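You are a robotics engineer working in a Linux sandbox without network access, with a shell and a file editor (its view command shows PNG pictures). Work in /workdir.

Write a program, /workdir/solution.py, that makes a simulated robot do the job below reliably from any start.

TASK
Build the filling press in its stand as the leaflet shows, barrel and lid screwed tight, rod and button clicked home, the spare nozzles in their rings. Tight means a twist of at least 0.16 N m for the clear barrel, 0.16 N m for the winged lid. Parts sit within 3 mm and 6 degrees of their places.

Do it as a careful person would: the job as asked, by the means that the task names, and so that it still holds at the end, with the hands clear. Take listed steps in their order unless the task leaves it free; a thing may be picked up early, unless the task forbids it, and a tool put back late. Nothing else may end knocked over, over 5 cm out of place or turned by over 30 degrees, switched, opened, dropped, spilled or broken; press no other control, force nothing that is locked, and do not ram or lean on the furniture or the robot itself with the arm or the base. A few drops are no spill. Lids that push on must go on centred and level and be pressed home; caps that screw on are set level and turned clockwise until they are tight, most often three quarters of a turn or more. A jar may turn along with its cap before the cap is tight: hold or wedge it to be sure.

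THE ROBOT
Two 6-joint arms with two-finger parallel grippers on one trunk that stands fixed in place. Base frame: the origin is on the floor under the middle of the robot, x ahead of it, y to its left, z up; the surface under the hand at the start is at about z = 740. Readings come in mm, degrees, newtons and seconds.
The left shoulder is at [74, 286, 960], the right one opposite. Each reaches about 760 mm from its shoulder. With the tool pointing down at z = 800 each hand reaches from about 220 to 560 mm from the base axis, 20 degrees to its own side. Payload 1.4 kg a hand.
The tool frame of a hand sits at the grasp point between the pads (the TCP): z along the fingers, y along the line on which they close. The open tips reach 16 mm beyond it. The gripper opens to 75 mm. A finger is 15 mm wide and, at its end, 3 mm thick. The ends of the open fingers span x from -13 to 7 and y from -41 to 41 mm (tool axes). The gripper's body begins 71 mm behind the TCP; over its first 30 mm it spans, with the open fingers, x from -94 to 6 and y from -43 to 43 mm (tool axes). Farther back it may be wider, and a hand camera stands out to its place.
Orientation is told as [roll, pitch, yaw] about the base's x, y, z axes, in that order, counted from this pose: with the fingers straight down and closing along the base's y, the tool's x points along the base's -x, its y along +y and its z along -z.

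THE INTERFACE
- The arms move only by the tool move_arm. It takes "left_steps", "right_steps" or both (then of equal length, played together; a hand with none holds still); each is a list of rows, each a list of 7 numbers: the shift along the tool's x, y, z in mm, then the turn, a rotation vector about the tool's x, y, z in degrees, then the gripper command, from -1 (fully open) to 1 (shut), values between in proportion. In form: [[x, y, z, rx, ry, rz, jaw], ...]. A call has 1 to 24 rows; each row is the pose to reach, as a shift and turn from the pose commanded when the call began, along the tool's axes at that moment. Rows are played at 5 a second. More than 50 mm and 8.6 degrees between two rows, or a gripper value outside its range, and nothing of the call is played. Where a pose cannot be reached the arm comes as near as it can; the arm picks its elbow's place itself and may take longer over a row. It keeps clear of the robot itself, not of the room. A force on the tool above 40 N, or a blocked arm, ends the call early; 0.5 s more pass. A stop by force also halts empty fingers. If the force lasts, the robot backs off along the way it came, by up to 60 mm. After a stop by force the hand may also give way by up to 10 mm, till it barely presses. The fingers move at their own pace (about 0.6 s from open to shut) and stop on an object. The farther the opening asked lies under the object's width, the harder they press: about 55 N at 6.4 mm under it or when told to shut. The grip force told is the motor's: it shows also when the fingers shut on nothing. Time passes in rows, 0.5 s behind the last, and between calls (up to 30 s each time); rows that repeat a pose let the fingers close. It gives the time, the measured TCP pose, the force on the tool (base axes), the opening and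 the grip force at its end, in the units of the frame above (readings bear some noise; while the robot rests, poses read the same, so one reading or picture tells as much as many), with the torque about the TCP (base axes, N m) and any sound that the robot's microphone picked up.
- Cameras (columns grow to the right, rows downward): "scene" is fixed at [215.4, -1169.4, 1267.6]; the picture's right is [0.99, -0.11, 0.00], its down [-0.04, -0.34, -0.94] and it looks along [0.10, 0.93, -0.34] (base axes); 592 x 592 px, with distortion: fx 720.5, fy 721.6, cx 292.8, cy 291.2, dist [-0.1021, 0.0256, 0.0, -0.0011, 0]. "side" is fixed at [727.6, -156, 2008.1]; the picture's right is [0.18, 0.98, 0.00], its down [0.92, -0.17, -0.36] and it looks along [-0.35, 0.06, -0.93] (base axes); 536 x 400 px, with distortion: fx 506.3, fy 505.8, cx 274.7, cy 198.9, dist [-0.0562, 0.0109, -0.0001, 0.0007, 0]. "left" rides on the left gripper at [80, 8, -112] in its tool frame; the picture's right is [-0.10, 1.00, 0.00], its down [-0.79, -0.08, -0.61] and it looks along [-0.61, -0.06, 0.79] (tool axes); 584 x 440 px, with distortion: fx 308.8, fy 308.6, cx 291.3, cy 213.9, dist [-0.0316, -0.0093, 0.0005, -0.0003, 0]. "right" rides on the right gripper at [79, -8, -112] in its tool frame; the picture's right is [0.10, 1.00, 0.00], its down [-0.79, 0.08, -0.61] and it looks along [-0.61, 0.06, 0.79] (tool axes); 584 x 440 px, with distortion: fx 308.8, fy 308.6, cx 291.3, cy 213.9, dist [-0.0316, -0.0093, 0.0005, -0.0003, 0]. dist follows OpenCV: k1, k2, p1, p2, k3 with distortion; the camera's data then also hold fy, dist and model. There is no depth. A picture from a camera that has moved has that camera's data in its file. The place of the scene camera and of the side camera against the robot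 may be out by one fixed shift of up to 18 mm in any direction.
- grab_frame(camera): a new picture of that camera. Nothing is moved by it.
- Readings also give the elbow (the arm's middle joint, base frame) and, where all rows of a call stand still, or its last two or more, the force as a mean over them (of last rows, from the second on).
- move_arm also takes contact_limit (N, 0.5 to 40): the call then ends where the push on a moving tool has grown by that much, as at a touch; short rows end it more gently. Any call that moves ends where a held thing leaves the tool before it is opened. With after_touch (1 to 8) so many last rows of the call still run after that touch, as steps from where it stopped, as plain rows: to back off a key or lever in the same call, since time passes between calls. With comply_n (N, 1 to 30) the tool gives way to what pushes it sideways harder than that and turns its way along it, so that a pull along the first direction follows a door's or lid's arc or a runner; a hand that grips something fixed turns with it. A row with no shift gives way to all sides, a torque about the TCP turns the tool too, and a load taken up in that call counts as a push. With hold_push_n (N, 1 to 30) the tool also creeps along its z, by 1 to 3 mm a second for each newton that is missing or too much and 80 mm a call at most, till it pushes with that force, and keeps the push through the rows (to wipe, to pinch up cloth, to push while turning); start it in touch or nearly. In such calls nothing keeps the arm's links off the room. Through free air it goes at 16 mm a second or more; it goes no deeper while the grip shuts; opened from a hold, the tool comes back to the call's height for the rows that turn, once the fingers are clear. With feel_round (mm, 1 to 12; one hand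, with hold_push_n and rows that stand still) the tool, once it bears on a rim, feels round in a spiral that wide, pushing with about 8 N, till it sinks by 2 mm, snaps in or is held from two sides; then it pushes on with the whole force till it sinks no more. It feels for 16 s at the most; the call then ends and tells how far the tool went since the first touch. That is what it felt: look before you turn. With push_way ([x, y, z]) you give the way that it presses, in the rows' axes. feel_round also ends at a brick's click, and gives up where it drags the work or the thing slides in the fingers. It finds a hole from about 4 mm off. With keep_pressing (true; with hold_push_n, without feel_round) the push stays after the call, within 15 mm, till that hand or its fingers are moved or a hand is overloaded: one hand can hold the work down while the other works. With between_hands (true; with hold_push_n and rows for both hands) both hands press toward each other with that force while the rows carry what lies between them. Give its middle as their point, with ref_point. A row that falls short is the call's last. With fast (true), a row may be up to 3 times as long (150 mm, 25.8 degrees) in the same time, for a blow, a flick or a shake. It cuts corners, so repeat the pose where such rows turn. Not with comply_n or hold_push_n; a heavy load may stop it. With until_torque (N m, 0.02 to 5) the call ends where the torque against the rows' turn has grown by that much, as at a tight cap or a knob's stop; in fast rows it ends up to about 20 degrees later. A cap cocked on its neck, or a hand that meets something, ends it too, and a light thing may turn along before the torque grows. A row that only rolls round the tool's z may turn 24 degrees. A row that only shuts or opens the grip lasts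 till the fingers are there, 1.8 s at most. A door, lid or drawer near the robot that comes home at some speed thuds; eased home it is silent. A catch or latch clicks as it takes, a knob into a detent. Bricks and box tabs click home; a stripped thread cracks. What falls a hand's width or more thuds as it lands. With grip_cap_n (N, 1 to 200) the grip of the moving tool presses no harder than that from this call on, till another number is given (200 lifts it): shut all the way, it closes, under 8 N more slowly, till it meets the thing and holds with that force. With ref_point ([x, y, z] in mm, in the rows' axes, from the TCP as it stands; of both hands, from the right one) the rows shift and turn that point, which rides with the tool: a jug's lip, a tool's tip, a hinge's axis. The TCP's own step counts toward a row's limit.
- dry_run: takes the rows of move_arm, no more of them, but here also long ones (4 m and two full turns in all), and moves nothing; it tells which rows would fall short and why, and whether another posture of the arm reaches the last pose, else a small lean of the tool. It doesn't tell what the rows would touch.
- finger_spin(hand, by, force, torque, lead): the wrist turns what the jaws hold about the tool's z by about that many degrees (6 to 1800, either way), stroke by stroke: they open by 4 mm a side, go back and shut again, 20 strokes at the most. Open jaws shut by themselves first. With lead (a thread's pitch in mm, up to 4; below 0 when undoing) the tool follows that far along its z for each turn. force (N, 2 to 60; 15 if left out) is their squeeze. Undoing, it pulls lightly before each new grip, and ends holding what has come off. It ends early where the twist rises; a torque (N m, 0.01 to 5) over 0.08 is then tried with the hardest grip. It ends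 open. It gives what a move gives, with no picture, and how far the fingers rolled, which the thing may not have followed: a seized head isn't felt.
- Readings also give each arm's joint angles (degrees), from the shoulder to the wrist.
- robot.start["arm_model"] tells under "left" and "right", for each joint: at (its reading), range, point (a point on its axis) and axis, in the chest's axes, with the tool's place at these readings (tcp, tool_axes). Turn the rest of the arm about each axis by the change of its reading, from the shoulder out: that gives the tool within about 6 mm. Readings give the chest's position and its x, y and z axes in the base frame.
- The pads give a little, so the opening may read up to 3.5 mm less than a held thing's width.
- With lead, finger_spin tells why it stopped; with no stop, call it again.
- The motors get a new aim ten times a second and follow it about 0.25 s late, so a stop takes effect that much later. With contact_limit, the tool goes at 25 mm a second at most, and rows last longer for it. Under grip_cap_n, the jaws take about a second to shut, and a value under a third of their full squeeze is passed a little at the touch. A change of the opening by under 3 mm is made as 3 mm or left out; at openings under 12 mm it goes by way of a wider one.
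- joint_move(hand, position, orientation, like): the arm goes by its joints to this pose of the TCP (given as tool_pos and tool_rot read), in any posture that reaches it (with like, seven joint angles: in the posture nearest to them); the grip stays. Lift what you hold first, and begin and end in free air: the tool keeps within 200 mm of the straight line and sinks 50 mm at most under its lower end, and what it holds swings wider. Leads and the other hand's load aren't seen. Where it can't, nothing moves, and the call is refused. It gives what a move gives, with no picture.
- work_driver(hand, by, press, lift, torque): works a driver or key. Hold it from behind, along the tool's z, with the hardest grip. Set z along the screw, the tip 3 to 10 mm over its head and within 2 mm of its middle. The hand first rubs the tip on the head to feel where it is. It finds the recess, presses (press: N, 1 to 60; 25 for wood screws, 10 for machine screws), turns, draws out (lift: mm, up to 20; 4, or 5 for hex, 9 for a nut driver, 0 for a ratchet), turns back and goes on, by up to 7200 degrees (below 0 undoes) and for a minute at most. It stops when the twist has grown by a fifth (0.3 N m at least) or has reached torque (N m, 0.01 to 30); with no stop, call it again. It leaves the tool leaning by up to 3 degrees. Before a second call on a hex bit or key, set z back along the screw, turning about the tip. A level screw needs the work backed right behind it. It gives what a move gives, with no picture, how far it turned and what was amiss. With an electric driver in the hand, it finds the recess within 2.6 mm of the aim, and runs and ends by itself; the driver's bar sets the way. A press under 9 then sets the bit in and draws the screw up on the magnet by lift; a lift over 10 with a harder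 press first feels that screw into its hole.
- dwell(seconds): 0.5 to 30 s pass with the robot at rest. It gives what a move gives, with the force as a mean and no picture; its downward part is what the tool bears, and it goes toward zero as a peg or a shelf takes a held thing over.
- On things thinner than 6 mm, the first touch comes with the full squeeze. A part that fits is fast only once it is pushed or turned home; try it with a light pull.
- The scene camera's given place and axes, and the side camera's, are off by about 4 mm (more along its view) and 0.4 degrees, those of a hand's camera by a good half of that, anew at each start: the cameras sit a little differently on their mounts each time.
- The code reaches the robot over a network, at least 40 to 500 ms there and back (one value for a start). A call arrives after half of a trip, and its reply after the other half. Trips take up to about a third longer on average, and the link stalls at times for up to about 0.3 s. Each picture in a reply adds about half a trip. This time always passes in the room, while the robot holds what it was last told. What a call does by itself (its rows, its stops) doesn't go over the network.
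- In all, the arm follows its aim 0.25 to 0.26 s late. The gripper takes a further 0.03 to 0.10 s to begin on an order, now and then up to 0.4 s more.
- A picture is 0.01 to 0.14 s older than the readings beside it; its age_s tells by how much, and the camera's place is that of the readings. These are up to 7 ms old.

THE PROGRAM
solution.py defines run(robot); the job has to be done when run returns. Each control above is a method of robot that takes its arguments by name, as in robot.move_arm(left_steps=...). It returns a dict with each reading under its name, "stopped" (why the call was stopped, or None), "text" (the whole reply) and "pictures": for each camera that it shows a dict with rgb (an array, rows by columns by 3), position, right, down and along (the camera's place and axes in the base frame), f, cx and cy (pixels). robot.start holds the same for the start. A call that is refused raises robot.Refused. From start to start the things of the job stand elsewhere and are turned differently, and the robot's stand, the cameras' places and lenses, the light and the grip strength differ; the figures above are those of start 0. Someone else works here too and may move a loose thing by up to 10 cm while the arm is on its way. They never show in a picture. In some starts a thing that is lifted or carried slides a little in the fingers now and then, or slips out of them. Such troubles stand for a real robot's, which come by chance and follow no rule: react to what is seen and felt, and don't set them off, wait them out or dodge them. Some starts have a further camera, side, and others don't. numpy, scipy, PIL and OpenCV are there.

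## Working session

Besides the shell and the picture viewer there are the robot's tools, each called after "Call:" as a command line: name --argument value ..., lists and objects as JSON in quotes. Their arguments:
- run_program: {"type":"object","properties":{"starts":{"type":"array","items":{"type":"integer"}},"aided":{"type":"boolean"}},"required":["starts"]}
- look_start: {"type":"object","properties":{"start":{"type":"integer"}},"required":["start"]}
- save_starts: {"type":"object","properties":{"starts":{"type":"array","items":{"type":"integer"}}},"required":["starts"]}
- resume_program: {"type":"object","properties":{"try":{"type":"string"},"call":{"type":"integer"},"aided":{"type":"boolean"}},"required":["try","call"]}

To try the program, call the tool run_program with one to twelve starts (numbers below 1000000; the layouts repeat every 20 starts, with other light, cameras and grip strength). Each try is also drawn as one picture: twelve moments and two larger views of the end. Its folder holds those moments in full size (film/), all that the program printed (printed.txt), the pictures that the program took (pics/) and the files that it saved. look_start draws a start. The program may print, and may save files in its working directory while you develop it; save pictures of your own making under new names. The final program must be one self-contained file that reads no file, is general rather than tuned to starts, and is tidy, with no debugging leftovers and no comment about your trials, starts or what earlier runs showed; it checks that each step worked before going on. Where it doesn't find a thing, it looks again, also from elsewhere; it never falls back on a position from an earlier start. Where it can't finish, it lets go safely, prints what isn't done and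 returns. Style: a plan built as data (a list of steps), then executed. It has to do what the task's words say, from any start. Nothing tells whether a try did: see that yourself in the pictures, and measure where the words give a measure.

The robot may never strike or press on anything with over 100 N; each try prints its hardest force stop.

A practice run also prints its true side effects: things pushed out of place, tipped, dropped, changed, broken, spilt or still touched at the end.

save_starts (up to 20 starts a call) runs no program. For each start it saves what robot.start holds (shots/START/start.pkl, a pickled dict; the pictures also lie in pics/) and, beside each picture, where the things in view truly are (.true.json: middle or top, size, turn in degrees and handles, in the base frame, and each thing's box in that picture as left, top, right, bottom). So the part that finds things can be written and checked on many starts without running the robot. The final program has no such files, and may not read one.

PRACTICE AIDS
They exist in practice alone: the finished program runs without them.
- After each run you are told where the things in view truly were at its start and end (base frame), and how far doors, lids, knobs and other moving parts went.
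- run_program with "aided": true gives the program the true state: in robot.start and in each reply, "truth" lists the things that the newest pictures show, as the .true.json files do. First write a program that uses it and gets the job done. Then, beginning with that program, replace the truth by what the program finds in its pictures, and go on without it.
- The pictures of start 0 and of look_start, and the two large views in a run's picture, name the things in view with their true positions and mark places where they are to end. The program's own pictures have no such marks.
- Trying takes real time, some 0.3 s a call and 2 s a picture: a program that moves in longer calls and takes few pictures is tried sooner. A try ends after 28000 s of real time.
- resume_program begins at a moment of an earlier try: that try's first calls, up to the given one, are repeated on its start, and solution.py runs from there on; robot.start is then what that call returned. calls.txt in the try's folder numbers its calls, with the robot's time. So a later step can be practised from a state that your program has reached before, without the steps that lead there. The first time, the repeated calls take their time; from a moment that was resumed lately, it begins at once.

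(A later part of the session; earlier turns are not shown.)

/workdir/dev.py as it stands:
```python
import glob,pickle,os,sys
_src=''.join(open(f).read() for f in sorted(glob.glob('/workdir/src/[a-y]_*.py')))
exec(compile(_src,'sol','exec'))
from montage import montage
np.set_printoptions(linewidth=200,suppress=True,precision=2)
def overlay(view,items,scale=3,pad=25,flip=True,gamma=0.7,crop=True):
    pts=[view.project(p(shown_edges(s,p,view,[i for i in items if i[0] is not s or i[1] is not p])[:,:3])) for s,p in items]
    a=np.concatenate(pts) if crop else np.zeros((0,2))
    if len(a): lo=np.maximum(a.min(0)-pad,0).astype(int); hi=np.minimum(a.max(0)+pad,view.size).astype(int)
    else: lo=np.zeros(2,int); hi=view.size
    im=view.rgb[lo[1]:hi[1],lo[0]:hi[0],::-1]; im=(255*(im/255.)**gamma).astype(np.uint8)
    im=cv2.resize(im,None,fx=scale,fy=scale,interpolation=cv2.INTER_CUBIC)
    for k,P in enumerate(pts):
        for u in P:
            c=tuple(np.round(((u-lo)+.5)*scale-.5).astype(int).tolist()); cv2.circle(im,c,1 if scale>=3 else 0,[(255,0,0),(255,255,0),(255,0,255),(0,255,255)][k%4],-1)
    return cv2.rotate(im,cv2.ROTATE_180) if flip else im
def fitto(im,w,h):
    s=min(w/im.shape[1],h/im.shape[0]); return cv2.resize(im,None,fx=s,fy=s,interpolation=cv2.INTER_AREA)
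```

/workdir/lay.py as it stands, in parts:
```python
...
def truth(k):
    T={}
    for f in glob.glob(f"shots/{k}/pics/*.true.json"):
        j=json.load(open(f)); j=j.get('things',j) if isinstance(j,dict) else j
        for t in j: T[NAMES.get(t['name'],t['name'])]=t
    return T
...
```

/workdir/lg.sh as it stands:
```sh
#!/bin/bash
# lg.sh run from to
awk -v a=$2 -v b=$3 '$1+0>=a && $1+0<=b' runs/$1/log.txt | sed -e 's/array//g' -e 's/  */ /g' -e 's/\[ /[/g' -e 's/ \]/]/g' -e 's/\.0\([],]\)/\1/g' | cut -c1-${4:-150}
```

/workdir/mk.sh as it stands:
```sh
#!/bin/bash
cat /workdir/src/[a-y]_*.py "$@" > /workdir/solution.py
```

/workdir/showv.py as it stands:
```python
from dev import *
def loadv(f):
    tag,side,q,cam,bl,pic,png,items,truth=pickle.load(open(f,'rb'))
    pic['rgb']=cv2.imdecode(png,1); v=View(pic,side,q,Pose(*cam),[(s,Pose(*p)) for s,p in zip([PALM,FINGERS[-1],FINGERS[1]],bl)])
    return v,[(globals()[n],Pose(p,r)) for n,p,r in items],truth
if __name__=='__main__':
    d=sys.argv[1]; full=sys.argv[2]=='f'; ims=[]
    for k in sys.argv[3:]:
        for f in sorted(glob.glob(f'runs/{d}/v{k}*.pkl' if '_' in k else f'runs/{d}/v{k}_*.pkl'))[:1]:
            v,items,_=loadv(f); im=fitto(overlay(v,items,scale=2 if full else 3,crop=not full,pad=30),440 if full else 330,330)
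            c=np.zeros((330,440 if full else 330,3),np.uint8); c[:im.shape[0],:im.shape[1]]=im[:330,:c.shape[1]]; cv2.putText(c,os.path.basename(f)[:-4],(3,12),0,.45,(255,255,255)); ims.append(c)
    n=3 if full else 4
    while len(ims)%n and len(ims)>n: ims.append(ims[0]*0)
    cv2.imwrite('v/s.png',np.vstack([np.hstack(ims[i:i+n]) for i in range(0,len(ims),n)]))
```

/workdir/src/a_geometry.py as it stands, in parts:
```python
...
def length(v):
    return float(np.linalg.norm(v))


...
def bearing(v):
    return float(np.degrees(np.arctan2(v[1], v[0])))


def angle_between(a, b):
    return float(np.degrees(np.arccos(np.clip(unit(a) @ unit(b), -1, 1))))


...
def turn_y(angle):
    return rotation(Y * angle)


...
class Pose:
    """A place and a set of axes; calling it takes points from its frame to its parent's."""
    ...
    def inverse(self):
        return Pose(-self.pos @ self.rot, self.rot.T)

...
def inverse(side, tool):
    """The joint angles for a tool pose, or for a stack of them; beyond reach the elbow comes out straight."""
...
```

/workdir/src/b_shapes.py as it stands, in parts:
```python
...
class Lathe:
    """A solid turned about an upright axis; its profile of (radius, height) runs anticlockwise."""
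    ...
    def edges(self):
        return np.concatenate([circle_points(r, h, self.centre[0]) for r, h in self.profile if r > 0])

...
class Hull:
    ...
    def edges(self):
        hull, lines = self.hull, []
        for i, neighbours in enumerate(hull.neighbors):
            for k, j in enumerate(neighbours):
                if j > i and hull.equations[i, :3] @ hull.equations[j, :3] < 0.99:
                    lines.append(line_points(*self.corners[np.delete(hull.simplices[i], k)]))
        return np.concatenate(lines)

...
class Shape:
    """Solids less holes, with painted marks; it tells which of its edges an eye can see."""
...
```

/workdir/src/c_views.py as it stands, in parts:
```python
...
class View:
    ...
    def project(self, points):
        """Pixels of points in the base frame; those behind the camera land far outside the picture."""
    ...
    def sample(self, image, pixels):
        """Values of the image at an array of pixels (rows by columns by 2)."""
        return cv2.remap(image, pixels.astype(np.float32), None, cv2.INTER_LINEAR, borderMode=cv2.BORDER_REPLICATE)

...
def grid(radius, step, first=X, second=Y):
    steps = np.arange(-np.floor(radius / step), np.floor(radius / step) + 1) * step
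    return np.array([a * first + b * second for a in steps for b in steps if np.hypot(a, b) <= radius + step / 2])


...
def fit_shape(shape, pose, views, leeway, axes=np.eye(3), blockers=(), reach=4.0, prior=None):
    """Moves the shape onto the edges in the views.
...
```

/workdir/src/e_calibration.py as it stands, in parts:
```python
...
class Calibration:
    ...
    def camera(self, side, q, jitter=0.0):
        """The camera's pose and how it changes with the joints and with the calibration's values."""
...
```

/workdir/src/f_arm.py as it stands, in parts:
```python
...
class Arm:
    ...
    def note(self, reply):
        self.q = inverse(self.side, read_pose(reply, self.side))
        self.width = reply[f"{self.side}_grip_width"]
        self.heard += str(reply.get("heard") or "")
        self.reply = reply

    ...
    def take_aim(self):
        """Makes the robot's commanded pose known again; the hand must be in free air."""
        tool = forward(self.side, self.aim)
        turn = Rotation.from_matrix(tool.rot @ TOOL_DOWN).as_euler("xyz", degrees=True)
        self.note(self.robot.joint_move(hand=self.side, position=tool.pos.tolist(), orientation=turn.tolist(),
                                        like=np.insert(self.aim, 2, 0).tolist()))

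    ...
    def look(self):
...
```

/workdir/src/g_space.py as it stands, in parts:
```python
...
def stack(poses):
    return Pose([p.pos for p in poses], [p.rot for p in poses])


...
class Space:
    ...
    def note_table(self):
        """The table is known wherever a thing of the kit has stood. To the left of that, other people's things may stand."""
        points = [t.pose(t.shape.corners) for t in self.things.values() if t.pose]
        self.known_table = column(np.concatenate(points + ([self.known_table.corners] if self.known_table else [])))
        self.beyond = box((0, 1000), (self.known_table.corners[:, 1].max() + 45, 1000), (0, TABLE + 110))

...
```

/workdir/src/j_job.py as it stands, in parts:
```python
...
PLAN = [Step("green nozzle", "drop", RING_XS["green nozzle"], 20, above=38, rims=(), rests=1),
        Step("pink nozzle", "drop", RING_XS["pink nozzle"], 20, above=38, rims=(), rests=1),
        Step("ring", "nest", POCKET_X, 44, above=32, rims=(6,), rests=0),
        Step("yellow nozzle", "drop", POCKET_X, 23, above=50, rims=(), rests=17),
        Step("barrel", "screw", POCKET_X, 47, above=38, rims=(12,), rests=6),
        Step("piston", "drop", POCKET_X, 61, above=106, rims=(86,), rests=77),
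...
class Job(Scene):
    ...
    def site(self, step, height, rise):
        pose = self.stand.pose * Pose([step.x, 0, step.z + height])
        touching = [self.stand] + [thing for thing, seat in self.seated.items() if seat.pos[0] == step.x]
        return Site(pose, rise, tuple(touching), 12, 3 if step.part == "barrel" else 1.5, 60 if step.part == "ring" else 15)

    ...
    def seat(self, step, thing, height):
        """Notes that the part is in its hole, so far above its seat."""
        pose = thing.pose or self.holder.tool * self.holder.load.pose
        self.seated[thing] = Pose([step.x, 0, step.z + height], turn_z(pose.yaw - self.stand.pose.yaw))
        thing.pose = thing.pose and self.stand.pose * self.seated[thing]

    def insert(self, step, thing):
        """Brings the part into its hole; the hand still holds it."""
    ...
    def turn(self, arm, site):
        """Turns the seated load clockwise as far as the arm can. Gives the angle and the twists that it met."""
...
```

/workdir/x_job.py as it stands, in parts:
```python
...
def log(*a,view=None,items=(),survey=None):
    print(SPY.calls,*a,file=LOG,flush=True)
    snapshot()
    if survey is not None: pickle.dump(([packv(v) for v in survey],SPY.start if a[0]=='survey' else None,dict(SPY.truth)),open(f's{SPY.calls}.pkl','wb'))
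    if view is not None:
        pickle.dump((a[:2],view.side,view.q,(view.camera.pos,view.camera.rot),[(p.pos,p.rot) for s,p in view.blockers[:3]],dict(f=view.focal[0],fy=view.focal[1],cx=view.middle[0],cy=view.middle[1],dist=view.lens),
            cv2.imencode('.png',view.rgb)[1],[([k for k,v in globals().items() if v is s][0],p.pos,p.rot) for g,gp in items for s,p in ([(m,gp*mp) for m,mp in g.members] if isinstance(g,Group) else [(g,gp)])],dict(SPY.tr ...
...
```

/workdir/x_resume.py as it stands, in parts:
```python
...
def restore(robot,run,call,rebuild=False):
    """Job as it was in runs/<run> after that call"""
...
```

```bash
cd /workdir && ./lg.sh 025_start5 0 900 200; grep -E 'lid|turn|pushed|over|touch|rock' runs/019_start0/printed.txt | head -50 | cut -c1-200; ls runs/019_start0 | head -20; cat x_aided.py | head -50
```

```text
588 start at [-1.2 1.1 2.2] lean [0. -0.8] yaw -90.0 F [0.1 -0.2 -0.7]
589 up at [-1.8 1. 5.2] lean [-0. -0.6] yaw 89.9 F [-0.2 -0.2 0.1]
591 look lid ([576, 26, 891], [878, 905], 180, 2) ([577, 26, 837], [787, 887], -122, 180)
592 up at [-1.4 0.3 7.4] lean [-0.2 -0.5] yaw 89.8 F [-0.5 -0. 0.8]
594 look lid ([576, 26, 894], [881, 907], 180, 2) ([577, 26, 837], [787, 887], -122, 180)
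595 up at [-1.6 0.5 10.2] lean [-0.2 -0.5] yaw 89.8 F [-0.5 -0. 0.8]
597 look lid ([576, 26, 897], [884, 910], 180, 2) ([577, 26, 837], [787, 887], -122, 180)
598 down 8 at [-1.3 0.2 7.9] lean [-0. -0.6] yaw 89.8 F [-0.2 -0.1 0.1]
600 look lid ([576, 26, 895], [881, 908], 180, 2) ([577, 26, 837], [787, 887], -122, 180)
601 down 6 at [-1. 0.4 6.1] lean [0. -0.6] yaw 89.8 F [0.3 -0.2 -0.9]
603 look lid ([576, 26, 893], [880, 906], 180, 2) ([577, 26, 837], [787, 887], -122, 180)
604 down 4 at [-1.4 0.6 4.7] lean [0.1 -0.6] yaw 89.8 F [0.1 -0.2 -0.8]
606 look lid ([576, 26, 892], [878, 905], 180, 2) ([577, 26, 837], [787, 887], -122, 180)
607 down 2 at [-1.1 0.5 3.6] lean [0. -0.6] yaw 89.8 F [0.4 -0.4 -1.1]
609 look lid ([576, 26, 891], [877, 904], 180, 2) ([577, 26, 837], [787, 887], -122, 180)
610 down 0 at [-1.4 0.7 1.4] lean [-0.1 -0.5] yaw 89.8 F [0.6 -0.5 -1.1]
612 look lid ([576, 26, 888], [875, 901], 180, 2) ([577, 26, 837], [787, 887], -122, 180)
613 down -2 at [-1.2 0.9 1.4] lean [0. -0.6] yaw 89.8 F [0.4 -0.5 -0.7]
615 look lid ([576, 25, 888], [875, 902], 180, 2) ([577, 26, 837], [787, 887], -122, 180)
616 push at [-1.6 -0.2 1.2] lean [-0.3 -0.3] yaw 89.8 F [-0. -0.3 -3.2]
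hop lid 3.1 right tilt 30 [ 234.84 -284.82  757.99] -> [ 335.08 -297.07  757.99] relay
  pick lid right match 0.83 305 [ 3.39  0.71 -0.28  0.01  0.02  0.03]
hop lid 0.6 right tilt 8 [ 328.11 -299.99  758.33] -> [441.77 -90.39 893.33] goal
  pick lid right match 0.83 367 [ 2.68  0.17 -0.73 -0.01  0.04  0.03]
   over at [ 0.8   0.08 17.03] lean [ 0.21 -0.03] yaw 134.9 F [ 0.3 -0.1  0.2] Mz -0.02 Mxy [ 0.07 -0.01]
== saved lid_over call 391
   touch at [ 1.25 -0.93  8.17] lean [-0.36 -0.17] yaw 135.0 F [-0.1 -0.4  0.3] Mz 0.04 Mxy [0.04 0.01]
== saved lid_in call 395
== saved lid call 512
   over at [ 0.42  0.05 15.17] lean [-0.09  0.04] yaw 45.2 F [ 0.  -0.2  0.7] Mz 0.01 Mxy [0.05 0.01]
== saved button_over call 526
   touch at [ 0.42 -0.35  5.54] lean [-0.21 -0.05] yaw 45.0 F [-0.1 -0.3 -0.2] Mz -0.00 Mxy [0.06 0.03]
   >> heard: snap ["right joints allow a turn about the tool's z of", 'heard']
calls.txt
film
film.png
held_button521.png
held_lid371.png
held_lid387.png
hover_button.png
hover_lid.png
pics
printed.txt
solution.py
st_button_over.pkl
st_lid.pkl
st_lid_in.pkl
st_lid_over.pkl
st_rod.pkl
class Aided(Job):
    def survey(self):
        views = []
        for arm in self.arms.values():
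            arm.aim = PARKED[arm.side]; arm.take_aim()
        for arm in self.arms.values():
            s = SIDES[arm.side]
            for x, y, z, heading, tilt, roll in SURVEY:
                arm.play([inverse(arm.side, Pose([x, 35 + s * y, z], tool_axes(s * heading, tilt) @ turn_z(s * roll)))], pace=45)
                views.append(arm.look())
            arm.play([PARKED[arm.side]], pace=45)
        pickle.dump(([(v.side,v.q,dict(rgb=v.rgb,f=v.focal[0],fy=v.focal[1],cx=v.middle[0],cy=v.middle[1],dist=v.lens)) for v in views],SPY.start,SPY.truth),open('survey.pkl','wb'))
        log('sift', self.calibration.adjust_to_pictures(views))
        for v in views: v.blockers=gripper_shapes(v.camera*self.calibration.mount(v.side).inverse,75)
        marks={}
        for name,thing in self.things.items():
            P=tpose(SPY.truth[name]); thing.pose=P
            if name=='block' or not upright(P): continue
            p,s=best_placing(thing.shape,[P.shifted(Z*z) for z in (-8,-6,-4,-2,0,2,4,6)],views,grid(8,1)); f=fit_shape(thing.shape,p,views,(5,5,5,.3,.3,3))
            m=marks[name]=self.calibration.add_landmark(thing.shape,f.pose,views); m.pose=Pose([*f.pose.pos[:2],P.pos[2]],turn_z(P.step_to(f.pose)[5])@P.rot)
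        self.calibration.adjust_to_landmarks()
        for name,m in marks.items():
            log(name,len(m.sightings),self.things[name].pose.step_to(m.pose)[[0,1,5]]); self.things[name].pose=m.pose
        self.space.known_table=column(np.concatenate([t.pose(s.corners) for t in self.things.values() for s in t.shape.solids]))
    def locate(self,thing):
        log('LOCATE',thing.name,thing.pose and thing.pose.pos,SPY.tr(thing.name)); print('locate',thing.name)
        arm=[a for a in self.arms.values() if not a.parked][0]
        self.travel(arm,Pose([320,35+SIDES[arm.side]*100,1020],tool_axes(0,8))); arm.look()
        thing.pose=tpose(SPY.truth[thing.name])
def run(robot):
    j=Aided(Spy(robot)); t0=time.time()
    try:
        j.survey()
        for step in PLAN:
            log('=====',step.part); j.fit_part(step); log('truth',SPY.tr(step.part))
        for a in j.arms.values(): j.park(a)
        print('done',round(time.time()-t0))
    except Exception as e:
        log(traceback.format_exc()); print('FAILED',step.part,repr(e),SPY.calls)
```

```bash
cd /workdir && cat lay.py | head -20; python3 - <<'EOF'
from lay import truth
for k in range(20):
    T=truth(k)
    t=T.get('clear barrel') or T.get('barrel')
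    print(k,t and {a:t[a] for a in t if a not in('name','box')})
EOF
ls runs/021_start0/v*hand* runs/021_start5/v*hand* | head -40
```

```text
from surv import *
def truth(k):
    T={}
    for f in glob.glob(f"shots/{k}/pics/*.true.json"):
        j=json.load(open(f)); j=j.get('things',j) if isinstance(j,dict) else j
        for t in j: T[NAMES.get(t['name'],t['name'])]=t
    return T
if __name__=='__main__':
    ims=[]
    for k in range(20):
        T=truth(k); im=np.full((330,400,3),255,np.uint8)
        px=lambda p:(np.array([200-p[1]/2.4+10,345-(p[0]-130)/2.3])).astype(int)
        for n,t in T.items():
            c=np.array(t['centre'],float); s=t.get('size',[20,20,20])
            col={'green nozzle':(0,160,0),'pink nozzle':(200,100,255),'yellow nozzle':(0,200,220),'ring':(0,80,220),'lid':(0,0,200),'button':(0,120,255),'piston':(120,0,120),'barrel':(200,150,0),'stand':(40,90,140),'block':(60,120,170),'rod':(0,0,0)}.get(n,(150,150,150))
            if n=='barrel': s=[100,41]
            pts=np.array([px(c+turn_z(t['yaw'])@[a*s[0]/2,b*s[1]/2,0]) for a,b in((1,1),(1,-1),(-1,-1),(-1,1))])
            cv2.polylines(im,[pts],True,col,2 if col!=(150,150,150) else 1)
            if n=='stand': cv2.circle(im,tuple(px(c+turn_z(t['yaw'])@[-41,0,0]).tolist()),9,col,1)
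            if t.get('tilt',0)>20 and n!='barrel' and col!=(150,150,150): cv2.putText(im,str(round(t['tilt'])),tuple(px(c).tolist()),0,.4,(0,0,0))
0 {'centre': [517.0, -280.0, 760.0], 'size': [41.0, 41.0, 100.0], 'yaw': -174.0, 'tilt': 90, 'foot_top_z': [740.0, 781.0]}
1 {'centre': [504.0, -146.0, 760.0], 'size': [41.0, 41.0, 100.0], 'yaw': -110.0, 'tilt': 90, 'foot_top_z': [740.0, 781.0]}
2 {'centre': [357.0, -118.0, 760.0], 'size': [41.0, 41.0, 100.0], 'yaw': 148.0, 'tilt': 90, 'foot_top_z': [740.0, 781.0]}
3 {'centre': [618.0, -199.0, 760.0], 'size': [41.0, 41.0, 100.0], 'yaw': -172.0, 'tilt': 90, 'foot_top_z': [740.0, 781.0]}
4 {'centre': [552.0, -180.0, 760.0], 'size': [41.0, 41.0, 100.0], 'yaw': 178.0, 'tilt': 90, 'foot_top_z': [740.0, 781.0]}
5 {'centre': [363.0, 4.0, 760.0], 'size': [41.0, 41.0, 100.0], 'yaw': -10.0, 'tilt': 90, 'foot_top_z': [740.0, 781.0]}
6 {'centre': [573.0, -102.0, 760.0], 'size': [41.0, 41.0, 100.0], 'yaw': -17.0, 'tilt': 90, 'foot_top_z': [740.0, 781.0]}
7 {'centre': [306.0, -106.0, 761.0], 'size': [41.0, 41.0, 100.0], 'yaw': -174.0, 'tilt': 90, 'foot_top_z': [733.0, 788.0]}
8 {'centre': [607.0, -92.0, 760.0], 'size': [41.0, 41.0, 100.0], 'yaw': -165.0, 'tilt': 90, 'foot_top_z': [740.0, 781.0]}
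9 {'centre': [532.0, -97.0, 760.0], 'size': [41.0, 41.0, 100.0], 'yaw': 5.0, 'tilt': 90, 'foot_top_z': [740.0, 781.0]}
10 {'centre': [512.0, -134.0, 760.0], 'size': [41.0, 41.0, 100.0], 'yaw': 81.0, 'tilt': 90, 'foot_top_z': [740.0, 781.0]}
11 {'centre': [505.0, -65.0, 760.0], 'size': [41.0, 41.0, 100.0], 'yaw': -170.0, 'tilt': 90, 'foot_top_z': [740.0, 781.0]}
12 {'centre': [422.0, -139.0, 760.0], 'size': [41.0, 41.0, 100.0], 'yaw': 109.0, 'tilt': 90, 'foot_top_z': [740.0, 781.0]}
13 {'centre': [544.0, -146.0, 760.0], 'size': [41.0, 41.0, 100.0], 'yaw': -93.0, 'tilt': 90, 'foot_top_z': [740.0, 781.0]}
14 {'centre': [254.0, -114.0, 760.0], 'size': [41.0, 41.0, 100.0], 'yaw': -162.0, 'tilt': 90, 'foot_top_z': [740.0, 781.0]}
15 {'centre': [609.0, -234.0, 760.0], 'size': [41.0, 41.0, 100.0], 'yaw': -49.0, 'tilt': 90, 'foot_top_z': [740.0, 781.0]}
16 {'centre': [337.0, -127.0, 760.0], 'size': [41.0, 41.0, 100.0], 'yaw': -121.0, 'tilt': 90, 'foot_top_z': [740.0, 781.0]}
17 {'centre': [495.0, -267.0, 760.0], 'size': [41.0, 41.0, 100.0], 'yaw': 59.0, 'tilt': 90, 'foot_top_z': [740.0, 781.0]}
18 {'centre': [436.0, -178.0, 760.0], 'size': [41.0, 41.0, 100.0], 'yaw': 130.0, 'tilt': 90, 'foot_top_z': [740.0, 781.0]}
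19 {'centre': [415.0, -218.0, 760.0], 'size': [41.0, 41.0, 100.0], 'yaw': 143.0, 'tilt': 90, 'foot_top_z': [740.0, 781.0]}
runs/021_start0/v110_hand_.pkl
runs/021_start0/v113_hand_.pkl
runs/021_start0/v137_hand_.pkl
runs/021_start0/v140_hand_.pkl
runs/021_start0/v164_hand_.pkl
runs/021_start0/v167_hand_.pkl
runs/021_start0/v189_hand_.pkl
runs/021_start0/v193_hand_.pkl
runs/021_start0/v208_hand_.pkl
runs/021_start0/v211_hand_.pkl
runs/021_start0/v322_hand_.pkl
runs/021_start0/v325_hand_.pkl
runs/021_start0/v86_hand_.pkl
runs/021_start0/v89_hand_.pkl
runs/021_start5/v192_hand_.pkl
runs/021_start5/v195_hand_.pkl
runs/021_start5/v216_hand_.pkl
runs/021_start5/v219_hand_.pkl
runs/021_start5/v242_hand_.pkl
runs/021_start5/v245_hand_.pkl
runs/021_start5/v268_hand_.pkl
runs/021_start5/v271_hand_.pkl
runs/021_start5/v291_hand_.pkl
runs/021_start5/v295_hand_.pkl
runs/021_start5/v311_hand_.pkl
runs/021_start5/v314_hand_.pkl
runs/021_start5/v462_hand_.pkl
runs/021_start5/v465_hand_.pkl
runs/021_start5/v487_hand_.pkl
runs/021_start5/v490_hand_.pkl
runs/021_start5/v493_hand_.pkl
runs/021_start5/v507_hand_.pkl
runs/021_start5/v510_hand_.pkl
runs/021_start5/v523_hand_.pkl
runs/021_start5/v551_hand_.pkl
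runs/021_start5/v554_hand_.pkl
```

```bash
cd /workdir && cat > t17.py <<'EOF'
from showv import *
ims=[]
for d,k in [('021_start0','189_hand_'),('021_start0','208_hand_'),('021_start0','200_measure_barrel'),('021_start5','291_hand_'),('021_start5','311_hand_'),('021_start5','303_measure_barrel')]:
    f=glob.glob(f'runs/{d}/v{k}.pkl')[0]
    v,items,tr=loadv(f)
    s,p=items[0]; c=s.corners; 
    near=min((0,100),key=lambda z:length(p([0,0,z])-v.camera.pos)); c=np.r_[c[abs(c[:,2]-near)<1],c[abs(c[:,2]-near)<1]+[0,0,(50-near)*.4]]
    P=v.project(p(c)); lo=np.maximum(P.min(0)-8,0).astype(int); hi=np.minimum(P.max(0)+8,v.size).astype(int)
    im=v.rgb[lo[1]:hi[1],lo[0]:hi[0],::-1].astype(np.float32); a,b=np.percentile(im,[1,99.5]); im=np.clip((im-a)/(b-a),0,1)*255
    im=cv2.rotate(im.astype(np.uint8),cv2.ROTATE_180); sc=min(420/im.shape[1],420/im.shape[0]); im=cv2.resize(im,None,fx=sc,fy=sc,interpolation=cv2.INTER_CUBIC)
    c=np.zeros((420,420,3),np.uint8); c[:im.shape[0],:im.shape[1]]=im[:420,:420]; cv2.putText(c,d+' '+k[:4]+str(tr['barrel']['tilt']),(3,12),0,.45,(255,255,255)); ims.append(c)
    print(d,k,length(p([0,0,near])-v.camera.pos))
cv2.imwrite('v/s.png',np.vstack([np.hstack(ims[:3]),np.hstack(ims[3:])]))
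EOF
python3 t17.py
```

```text
021_start0 189_hand_ 124.75622528034705
021_start0 208_hand_ 128.82667063799843
021_start0 200_measure_barrel 166.35058121991582
021_start5 291_hand_ 109.05244869871362
021_start5 311_hand_ 140.23020431928475
021_start5 303_measure_barrel 162.31541325597382
```

View /workdir/v/s.png

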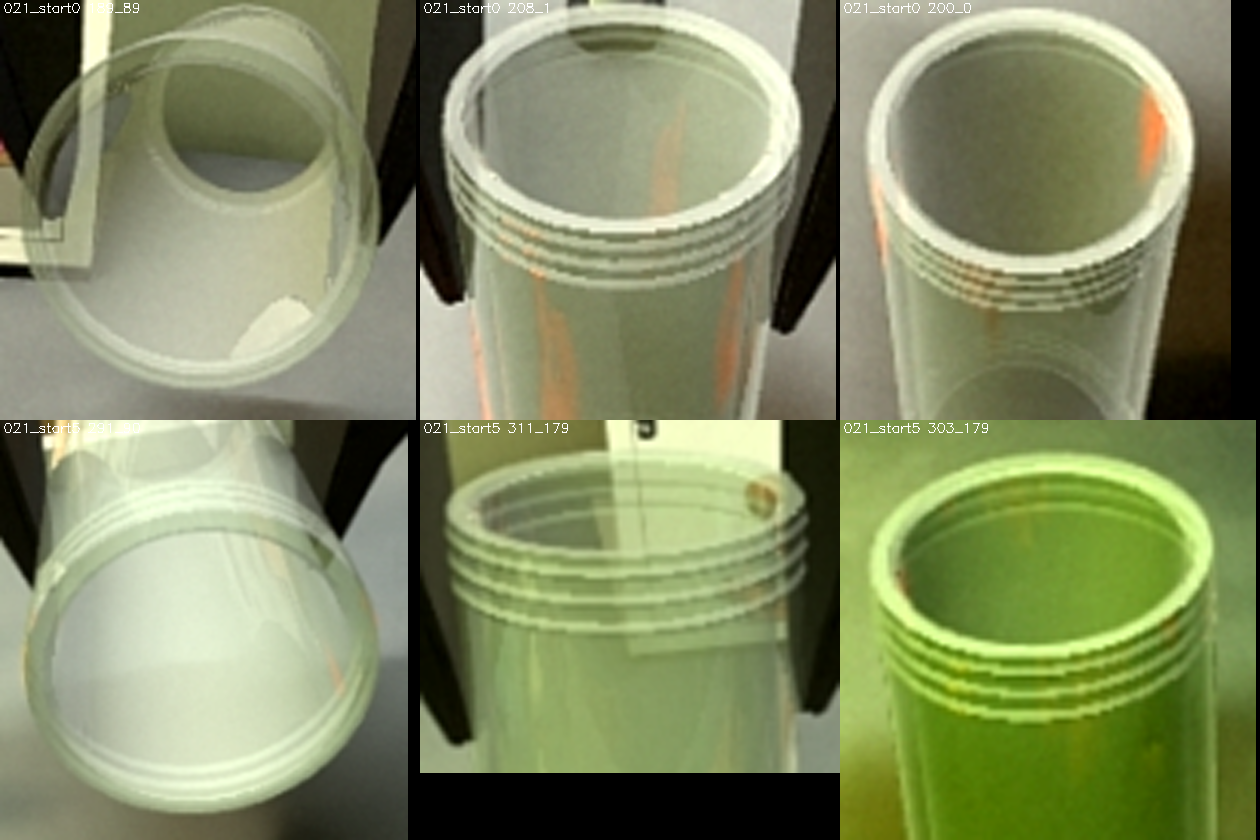

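```bash
cd /workdir && cat > t18.py <<'EOF'
from showv import *
import matplotlib; matplotlib.use('Agg'); import matplotlib.pyplot as plt
END=Shape([Lathe([(17.2,-8),(19.8,-8),(19.8,0),(17.2,0)])]); END.edges=END.edges[END.edges[:,2]>-1]; END.solids[0].outline=lambda e:[]
fig,ax=plt.subplots(2,6,figsize=(14,8))
k_=0
for d,k in [('021_start0','208_hand_'),('021_start0','211_hand_'),('021_start0','200_measure_barrel'),('021_start5','311_hand_'),('021_start5','314_hand_'),('021_start5','303_measure_barrel')]:
    f=glob.glob(f'runs/{d}/v{k}.pkl')[0]
    v,items,tr=loadv(f)
    s,p=items[0]
    near=min((0,100),key=lambda z:length(p([0,0,z])-v.camera.pos))
    e=p*Pose(Z*near,turn_y(0 if near else 180))
    fit=fit_shape(END,e,[v],(2,2,2,1,1,.1),e.rot,reach=2.5); e=fit.pose
    a0=bearing(e.inverse(v.camera.pos)); A=np.radians(a0+np.arange(-50,51,1.)); H=np.arange(4,-14,-.1)
    pts=np.stack([20*np.cos(A)[None]+0*H[:,None],20*np.sin(A)[None]+0*H[:,None],H[:,None]+0*A[None]],-1)
    im=v.sample(v.rgb.astype(np.float32),v.project(e(pts))).mean(2)
    ax[0,k_].imshow(im,extent=(-50,50,-14,4),aspect='auto',cmap='gray'); ax[0,k_].set_title(f"{d[-6:]} {k[:4]} {tr['barrel']['tilt']} {fit.match:.2f} el{90-angle_between(e.inverse(v.camera.pos),Z):.0f}",fontsize=8)
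    ax[1,k_].plot(im[:,25:76].mean(1),H); ax[1,k_].set_yticks(range(-14,5)); ax[1,k_].grid(); k_+=1
plt.tight_layout(); plt.savefig('v/s.png',dpi=80)
EOF
python3 t18.py
```

```text
Traceback (most recent call last):
  File "/workdir/t18.py", line 2, in <module>
    import matplotlib; matplotlib.use('Agg'); import matplotlib.pyplot as plt
    ^^^^^^^^^^^^^^^^^
ModuleNotFoundError: No module named 'matplotlib'
```

View /workdir/v/s.png

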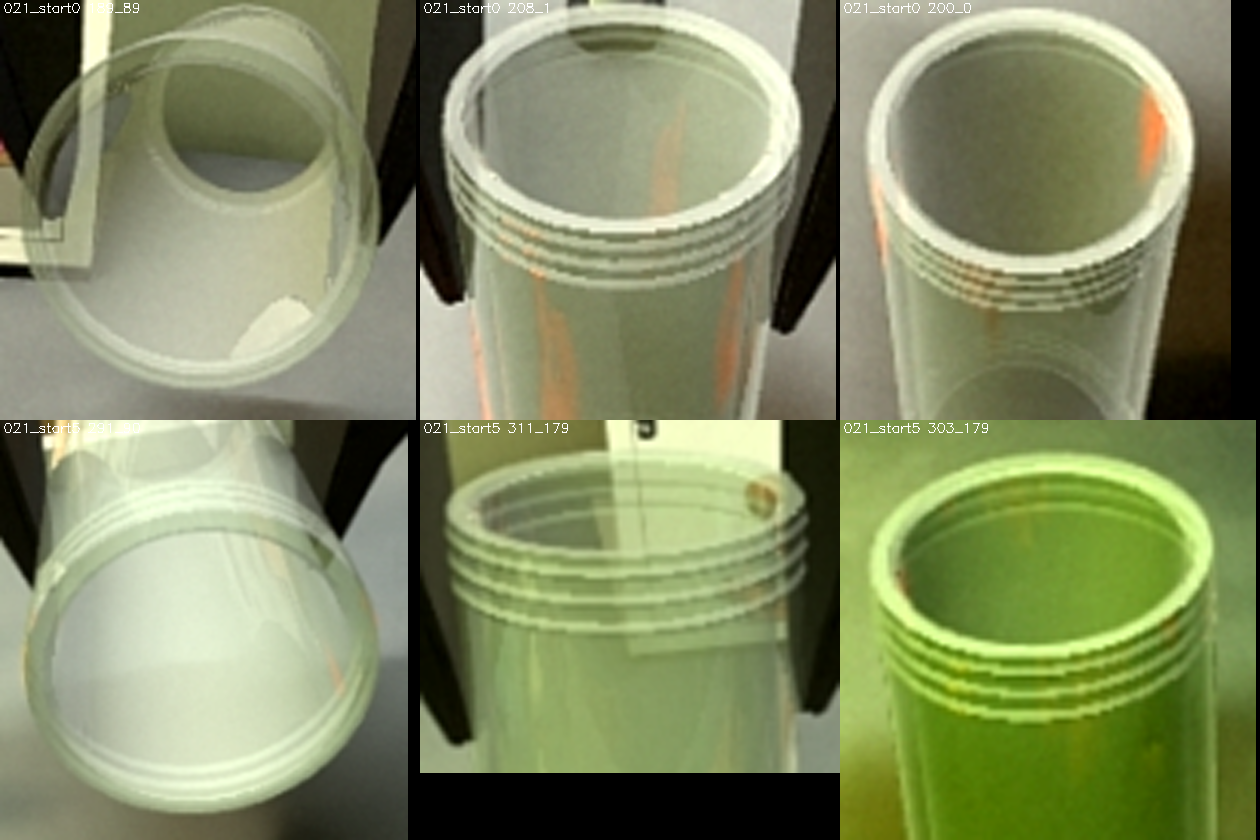

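```bash
cd /workdir && cat > t18.py <<'EOF'
from showv import *
END=Shape([Lathe([(17.2,-8),(19.8,-8),(19.8,0),(17.2,0)])]); END.edges=END.edges[END.edges[:,2]>-1]; END.solids[0].outline=lambda e:[]
ims=[]
for d,k in [('021_start0','208_hand_'),('021_start0','211_hand_'),('021_start0','200_measure_barrel'),('021_start5','311_hand_'),('021_start5','314_hand_'),('021_start5','303_measure_barrel')]:
    f=glob.glob(f'runs/{d}/v{k}.pkl')[0]
    v,items,tr=loadv(f)
    s,p=items[0]
    near=min((0,100),key=lambda z:length(p([0,0,z])-v.camera.pos))
    e=p*Pose(Z*near,turn_y(0 if near else 180))
    fit=fit_shape(END,e,[v],(2,2,2,1,1,.1),e.rot,reach=2.5); e=fit.pose
    a0=bearing(e.inverse(v.camera.pos)); A=np.radians(a0+np.arange(-50,51,1.)); H=np.arange(4,-14,-.05)
    pts=np.stack([20*np.cos(A)[None]+0*H[:,None],20*np.sin(A)[None]+0*H[:,None],H[:,None]+0*A[None]],-1)
    im=v.sample(v.rgb.astype(np.float32),v.project(e(pts))).mean(2); im=(im-im.min())/np.ptp(im)*255
    pr=im[:,25:76].mean(1); pl=np.full((len(H),100),255,np.uint8); pl[::20]=200; pl[80]=100
    cv2.polylines(pl,[np.c_[(pr-pr.min())/np.ptp(pr)*95+2,np.arange(len(H))].astype(np.int32)],False,0)
    c=np.hstack([im.astype(np.uint8),pl]); cv2.putText(c,f"{k[:4]} {tr['barrel']['tilt']} el{90-angle_between(e.inverse(v.camera.pos),Z):.0f}",(2,350),0,.45,255); ims.append(c)
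    pk=[H[i].round(1) for i in range(10,len(H)-10) if pr[i]==pr[i-10:i+10].max()]; print(d,k,round(fit.match,2),pk)
cv2.imwrite('v/s.png',np.hstack(ims))
EOF
python3 t18.py
```

```text
021_start0 208_hand_ 0.78 [np.float64(1.1), np.float64(-1.8), np.float64(-4.3), np.float64(-8.7), np.float64(-12.1)]
021_start0 211_hand_ 0.77 [np.float64(1.1), np.float64(-1.8), np.float64(-4.8), np.float64(-12.2)]
021_start0 200_measure_barrel 0.66 [np.float64(0.8), np.float64(-2.1), np.float64(-8.9), np.float64(-12.3)]
021_start5 311_hand_ 0.66 [np.float64(0.7), np.float64(-1.4), np.float64(-4.4), np.float64(-7.4), np.float64(-9.6)]
021_start5 314_hand_ 0.63 [np.float64(1.1), np.float64(-1.5), np.float64(-4.4), np.float64(-7.4), np.float64(-9.3), np.float64(-11.4)]
021_start5 303_measure_barrel 0.74 [np.float64(1.2), np.float64(-1.4), np.float64(-4.3), np.float64(-7.2), np.float64(-9.4)]
```

View /workdir/v/s.png

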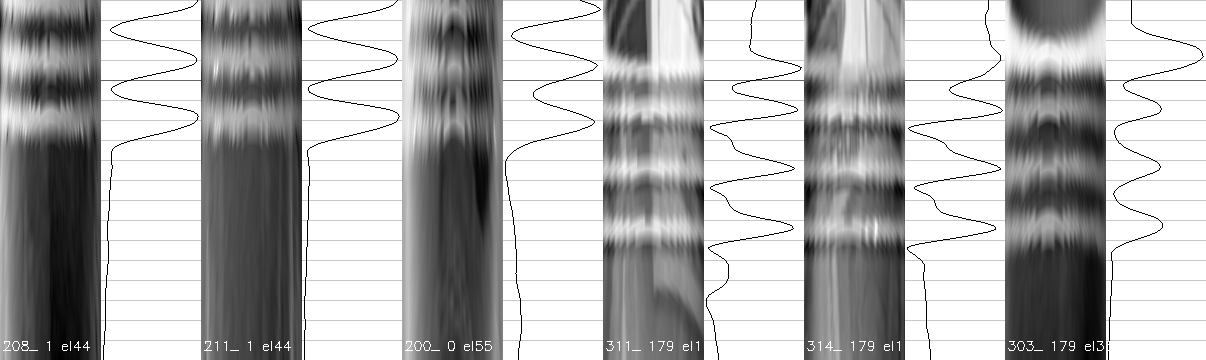

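```bash
cd /workdir && sed -i 's/H=np.arange(4,-14,-.05)/H=np.arange(11,-11,-.05)/; s/pl\[80\]=100/pl[220]=100/; s/pk=\[H\[i\].round(1)/pk=[float(H[i].round(1))/' t18.py && python3 t18.py
```

```text
021_start0 208_hand_ 0.78 [10.0, 6.6, 4.0, 1.0, -1.8, -4.3, -8.8]
021_start0 211_hand_ 0.77 [6.8, 4.1, 1.0, -1.8, -4.8]
021_start0 200_measure_barrel 0.66 [6.9, 3.5, 0.7, -2.1, -9.0]
021_start5 311_hand_ 0.66 [10.2, 6.6, 4.7, 0.6, -1.5, -4.4, -7.4, -9.6]
021_start5 314_hand_ 0.63 [6.2, 4.1, 1.1, -1.5, -4.4, -7.4, -9.4]
021_start5 303_measure_barrel 0.74 [7.2, 4.8, 3.7, 1.2, -1.4, -4.3, -7.3, -9.4]
```

View /workdir/v/s.png

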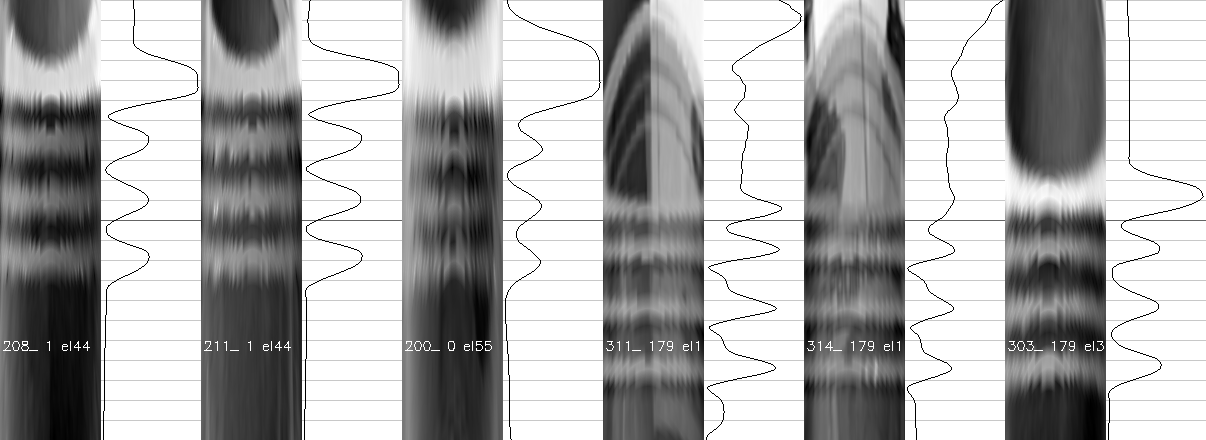

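```bash
cd /workdir && tail -22 runs/022_start5/solution.py; ls runs/021_start0/st*.pkl | head -3; sed -n 308,313p runs/021_start0/calls.txt; sed -n 447,452p runs/021_start5/calls.txt; ./lg.sh 021_start0 290 320; ./lg.sh 021_start5 430 455
```

```text
        return j
    S=pickle.load(open(f'{d}/st{call}.pkl','rb')); j.calibration.values=S['values']; j.overview=V; j.calibration.update(V); spy.truth.update(S['truth'])
    for n,p in S['poses'].items(): j.things[n].pose=P(p)
    j.seated.update({j.things[n]:P(p) for n,p in S['seated'].items()})
    for s,(aim,op,load) in S['arms'].items():
        a=j.arms[s]; a.aim,a.opening=aim,op
        if f'{s}_tool_pos' not in now: a.note(robot.dwell(seconds=0.5)); spy.calls+=1
        if load: t=j.things[load[0]]; a.load=Load(t,t.holds[load[1]],P(load[2]))
    j.space.leaflets=[Hull(c) for c in S['leaflets']]; j.space.known_table=Hull(S['table']); j.space.note_table()
    return j
def go_on(j,part,upto='button'):
    names=[s.part for s in PLAN]
    try:
        for step in PLAN[names.index(part):names.index(upto)+1]:
            log('=====',step.part); j.carry_out(step); log('truth',SPY.tr(step.part))
        j.stand_clear(); print('done',SPY.calls)
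    except Exception as e: log(traceback.format_exc()); print('FAILED',repr(e),SPY.calls)
def run(robot):
    j=restore(robot,'021_start5',541,rebuild=True)
    for step in PLAN[:7]: j.seat(step,j.things[step.part],0)
    a=j.arms['left']; a.opening=24; a.take_aim(); j.space.note_table()
    go_on(j,'lid')
308 482.9 s move_arm
309 484.6 s move_arm
310 485.7 s dwell
311 485.8 s grab_frame
312 491.3 s move_arm
313 492.4 s dwell
447 712.7 s move_arm
448 714.4 s move_arm
449 715.6 s dwell
450 715.7 s grab_frame
451 720.0 s move_arm
452 723.5 s move_arm
291 turned 200.0 [0.11 0.09 0.09 0.09 0.13 0.06 0.13 0.06 0.1 0.12]
294 stroke right 8 70
298 measure stand 0.73 1152 [0.05 -0.29 1.19 0.01 0.07 0.12]
303 grip [0.77 0.67 -2.22 0.03 0.03 0.13] 39.8
306 turned 36.0 [0.33 0.39 0.65]
306 tight after 736.0
311 measure stand 0.48 1071 [2.53 4.55 -0.25 0. 0. -1.]
311 measure stand 0.78 1062 [0.69 0.41 1.53 -0. 0.02 -2.75]
311 check barrel 0.91 263 [0.35 -1.56 4.15 0.41 0.46 3.23]
311 truth ([440, -88, 837], [787, 887], 85, 0)
311 ===== piston
311 take piston right tilt 8 13 [510.07 -188.04 740.] to goal
314 measure piston 0.89 276 [1.09 0.36 -0.07 0.01 -0.01 0.]
319 grip [0.28 1.56 2.11 0.27 -0.02 -0.03] 16.6
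430 turned 108.0 [0.06 0.15 0.2 0.21 0.15 0.18]
433 stroke left 45 70
436 measure stand 1.0 9 [0.23 -1.6 0.05 -0.01 0. 1.41]
440 grip [0.9 0.15 0.37 -0.13 -0.14 0.12] 40.0
445 turned 88.0 [0.19 0.16 0.25 0.18 0.41]
445 tight after 728.0
450 measure stand 0.78 432 [-0.7 -1.54 0.38 -0.07 0.07 -0.07]
450 check barrel 0.87 194 [-0.16 -0.2 1.01 -1.84 -0.01 -2.37]
450 truth ([577, 25, 837], [787, 887], -124, 180)
450 ===== piston
450 take piston right tilt 37 13 [499.71 -177.34 740.] to goal
454 measure piston 0.88 269 [3.76 2.82 -1.7 0. 0.01 6.]ls: cannot access 'runs/021_start0/st*.pkl': No such file or directory
```

```bash
cd /workdir && cat > x_e1.py <<'EOF'
def run(robot):
    left=robot.start['pictures'].keys(); print(left)
    run_,call,side=('021_start5',450,'left') if 'left' in left else ('021_start0',311,'right')
    j=restore(robot,run_,call,rebuild=True)
    for step in PLAN[:5]: j.seat(step,j.things[step.part],0)
    for a in j.arms.values():
        a.note(robot.dwell(seconds=0.5)); a.aim=a.q
    a=j.arms[side]; a.opening=a.width; a.take_aim(); j.space.note_table()
    step=replace(PLAN[7],rims=(11,)); thing=j.things['lid']
    try:
        j.insert(step,thing); a=j.holder; a.look(); log(SPY.tr('lid'),SPY.tr('barrel'))
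        j.turn(a,j.site(step,3,40)); a.look(); log(SPY.tr('lid'),SPY.tr('barrel'))
    except Exception as e: log(traceback.format_exc())
EOF
./mk.sh x_job.py x_resume.py x_e1.py
```

```text
(no output)
```

Call:
resume_program --try "021_start0" --call 311 --aided true

```text
start 0: the program ran to its end; ended at 620 s after 59 calls; force stops 0; side effects: fp lid is still touched; picture: runs/026_start0/film.png
truly, at the start (base frame, mm): press stand middle [446.0, -48.0, 765.0], turned 84.0 degrees; nozzle ring middle [353.0, -226.0, 747.0], turned -128.0 degrees; pink nozzle middle [250.0, 192.0, 759.0], turned -4.0 degrees; yellow nozzle middle [358.0, 189.0, 759.0], turned 24.0 degrees; green nozzle middle [426.0, 105.0, 759.0], turned -93.0 degrees; piston middle [510.0, -185.0, 751.0], turned -85.0 degrees; clear barrel middle [517.0, -280.0, 760.0], turned -174.0 degrees; plunger rod middle [227.0, -50.0, 798.0], turned -103.0 degrees; winged lid middle [230.0, -279.0, 751.0], turned 124.0 degrees; thumb button middle [329.0, -7.0, 752.0], turned 128.0 degrees; drying block middle [242.0, 14.0, 756.0], turned -103.0 degrees; green felt pen middle [347.0, 364.0, 758.0], turned -90.0 degrees; leaflet middle [689.0, 11.0, 873.0], turned -76.0 degrees; pen rest middle [347.0, 359.0, 749.0], turned -90.0 degrees; thumb nut middle [422.0, 370.0, 747.0], turned -90.0 degrees; crank handle middle [247.0, 410.0, 756.0], turned -90.0 degrees
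truly, at the end (base frame, mm): press stand middle [446.0, -48.0, 765.0], turned 82.0 degrees; nozzle ring middle [440.0, -88.0, 792.0], turned -101.0 degrees; pink nozzle middle [454.0, 13.0, 779.0], turned 116.0 degrees; yellow nozzle middle [441.0, -88.0, 782.0], turned -26.0 degrees; green nozzle middle [448.0, -29.0, 779.0], turned -120.0 degrees; piston middle [510.0, -185.0, 751.0], turned -85.0 degrees; clear barrel middle [440.0, -88.0, 837.0], turned 85.0 degrees; plunger rod middle [227.0, -50.0, 798.0], turned -103.0 degrees; winged lid middle [439.0, -88.0, 894.0], turned -87.0 degrees; thumb button middle [329.0, -7.0, 752.0], turned 128.0 degrees; crank handle middle [247.0, 410.0, 756.0], turned -90.0 degrees; rubber chuck middle [247.0, 475.0, 750.0], turned -90.0 degrees; small wheel middle [327.0, 475.0, 754.0], turned -90.0 degrees; drying block middle [242.0, 14.0, 756.0], turned -103.0 degrees; leaflet middle [689.0, 11.0, 873.0], turned -76.0 degrees; green felt pen middle [347.0, 364.0, 758.0], turned -90.0 degrees
dict_keys(['right'])
```

Call:
resume_program --try "021_start5" --call 450 --aided true

```text
start 5: the program ran to its end; ended at 787 s after 30 calls; force stops 0; side effects: fp lid is still touched; picture: runs/027_start5/film.png
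truly, at the start (base frame, mm): press stand middle [577.0, -15.0, 765.0], turned -90.0 degrees; nozzle ring middle [472.0, 74.0, 747.0], turned 149.0 degrees; pink nozzle middle [608.0, 182.0, 759.0], turned 43.0 degrees; yellow nozzle middle [517.0, 266.0, 759.0], turned 42.0 degrees; green nozzle middle [313.0, 134.0, 759.0], turned 20.0 degrees; piston middle [502.0, -185.0, 751.0], turned 2.0 degrees; clear barrel middle [363.0, 4.0, 760.0], turned -10.0 degrees; plunger rod middle [393.0, 89.0, 798.0], turned -82.0 degrees; winged lid middle [385.0, -105.0, 751.0], turned -174.0 degrees; thumb button middle [673.0, -97.0, 752.0], turned -4.0 degrees; drying block middle [383.0, 154.0, 756.0], turned -82.0 degrees; green felt pen middle [447.0, 414.0, 758.0], turned -90.0 degrees; crank handle middle [347.0, 460.0, 756.0], turned -90.0 degrees; pen rest middle [447.0, 409.0, 749.0], turned -90.0 degrees; thumb nut middle [522.0, 420.0, 747.0], turned -90.0 degrees; rubber chuck middle [347.0, 525.0, 750.0], turned -90.0 degrees
truly, at the end (base frame, mm): press stand middle [577.0, -15.0, 765.0], turned -90.0 degrees; nozzle ring middle [577.0, 25.0, 791.0], turned 147.0 degrees; pink nozzle middle [576.0, -77.0, 779.0], turned 0.0 degrees; yellow nozzle middle [577.0, 25.0, 782.0], turned -38.0 degrees; green nozzle middle [576.0, -34.0, 779.0], turned 76.0 degrees; piston middle [502.0, -185.0, 751.0], turned 2.0 degrees; clear barrel middle [577.0, 25.0, 837.0], turned -125.0 degrees; plunger rod middle [393.0, 89.0, 798.0], turned -82.0 degrees; winged lid middle [576.0, 24.0, 888.0], turned 140.0 degrees; thumb button middle [673.0, -97.0, 752.0], turned -4.0 degrees; drying block middle [383.0, 154.0, 756.0], turned -82.0 degrees; leaflet middle [835.0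, -28.0, 873.0], turned -96.0 degrees; purple pen holder middle [590.0, 415.0, 782.0], turned -90.0 degrees; green felt pen middle [447.0, 414.0, 758.0], turned -90.0 degrees; thumb nut middle [522.0, 420.0, 747.0], turned -90.0 degrees; pen rest middle [447.0, 409.0, 749.0], turned -90.0 degrees
dict_keys(['left'])
```

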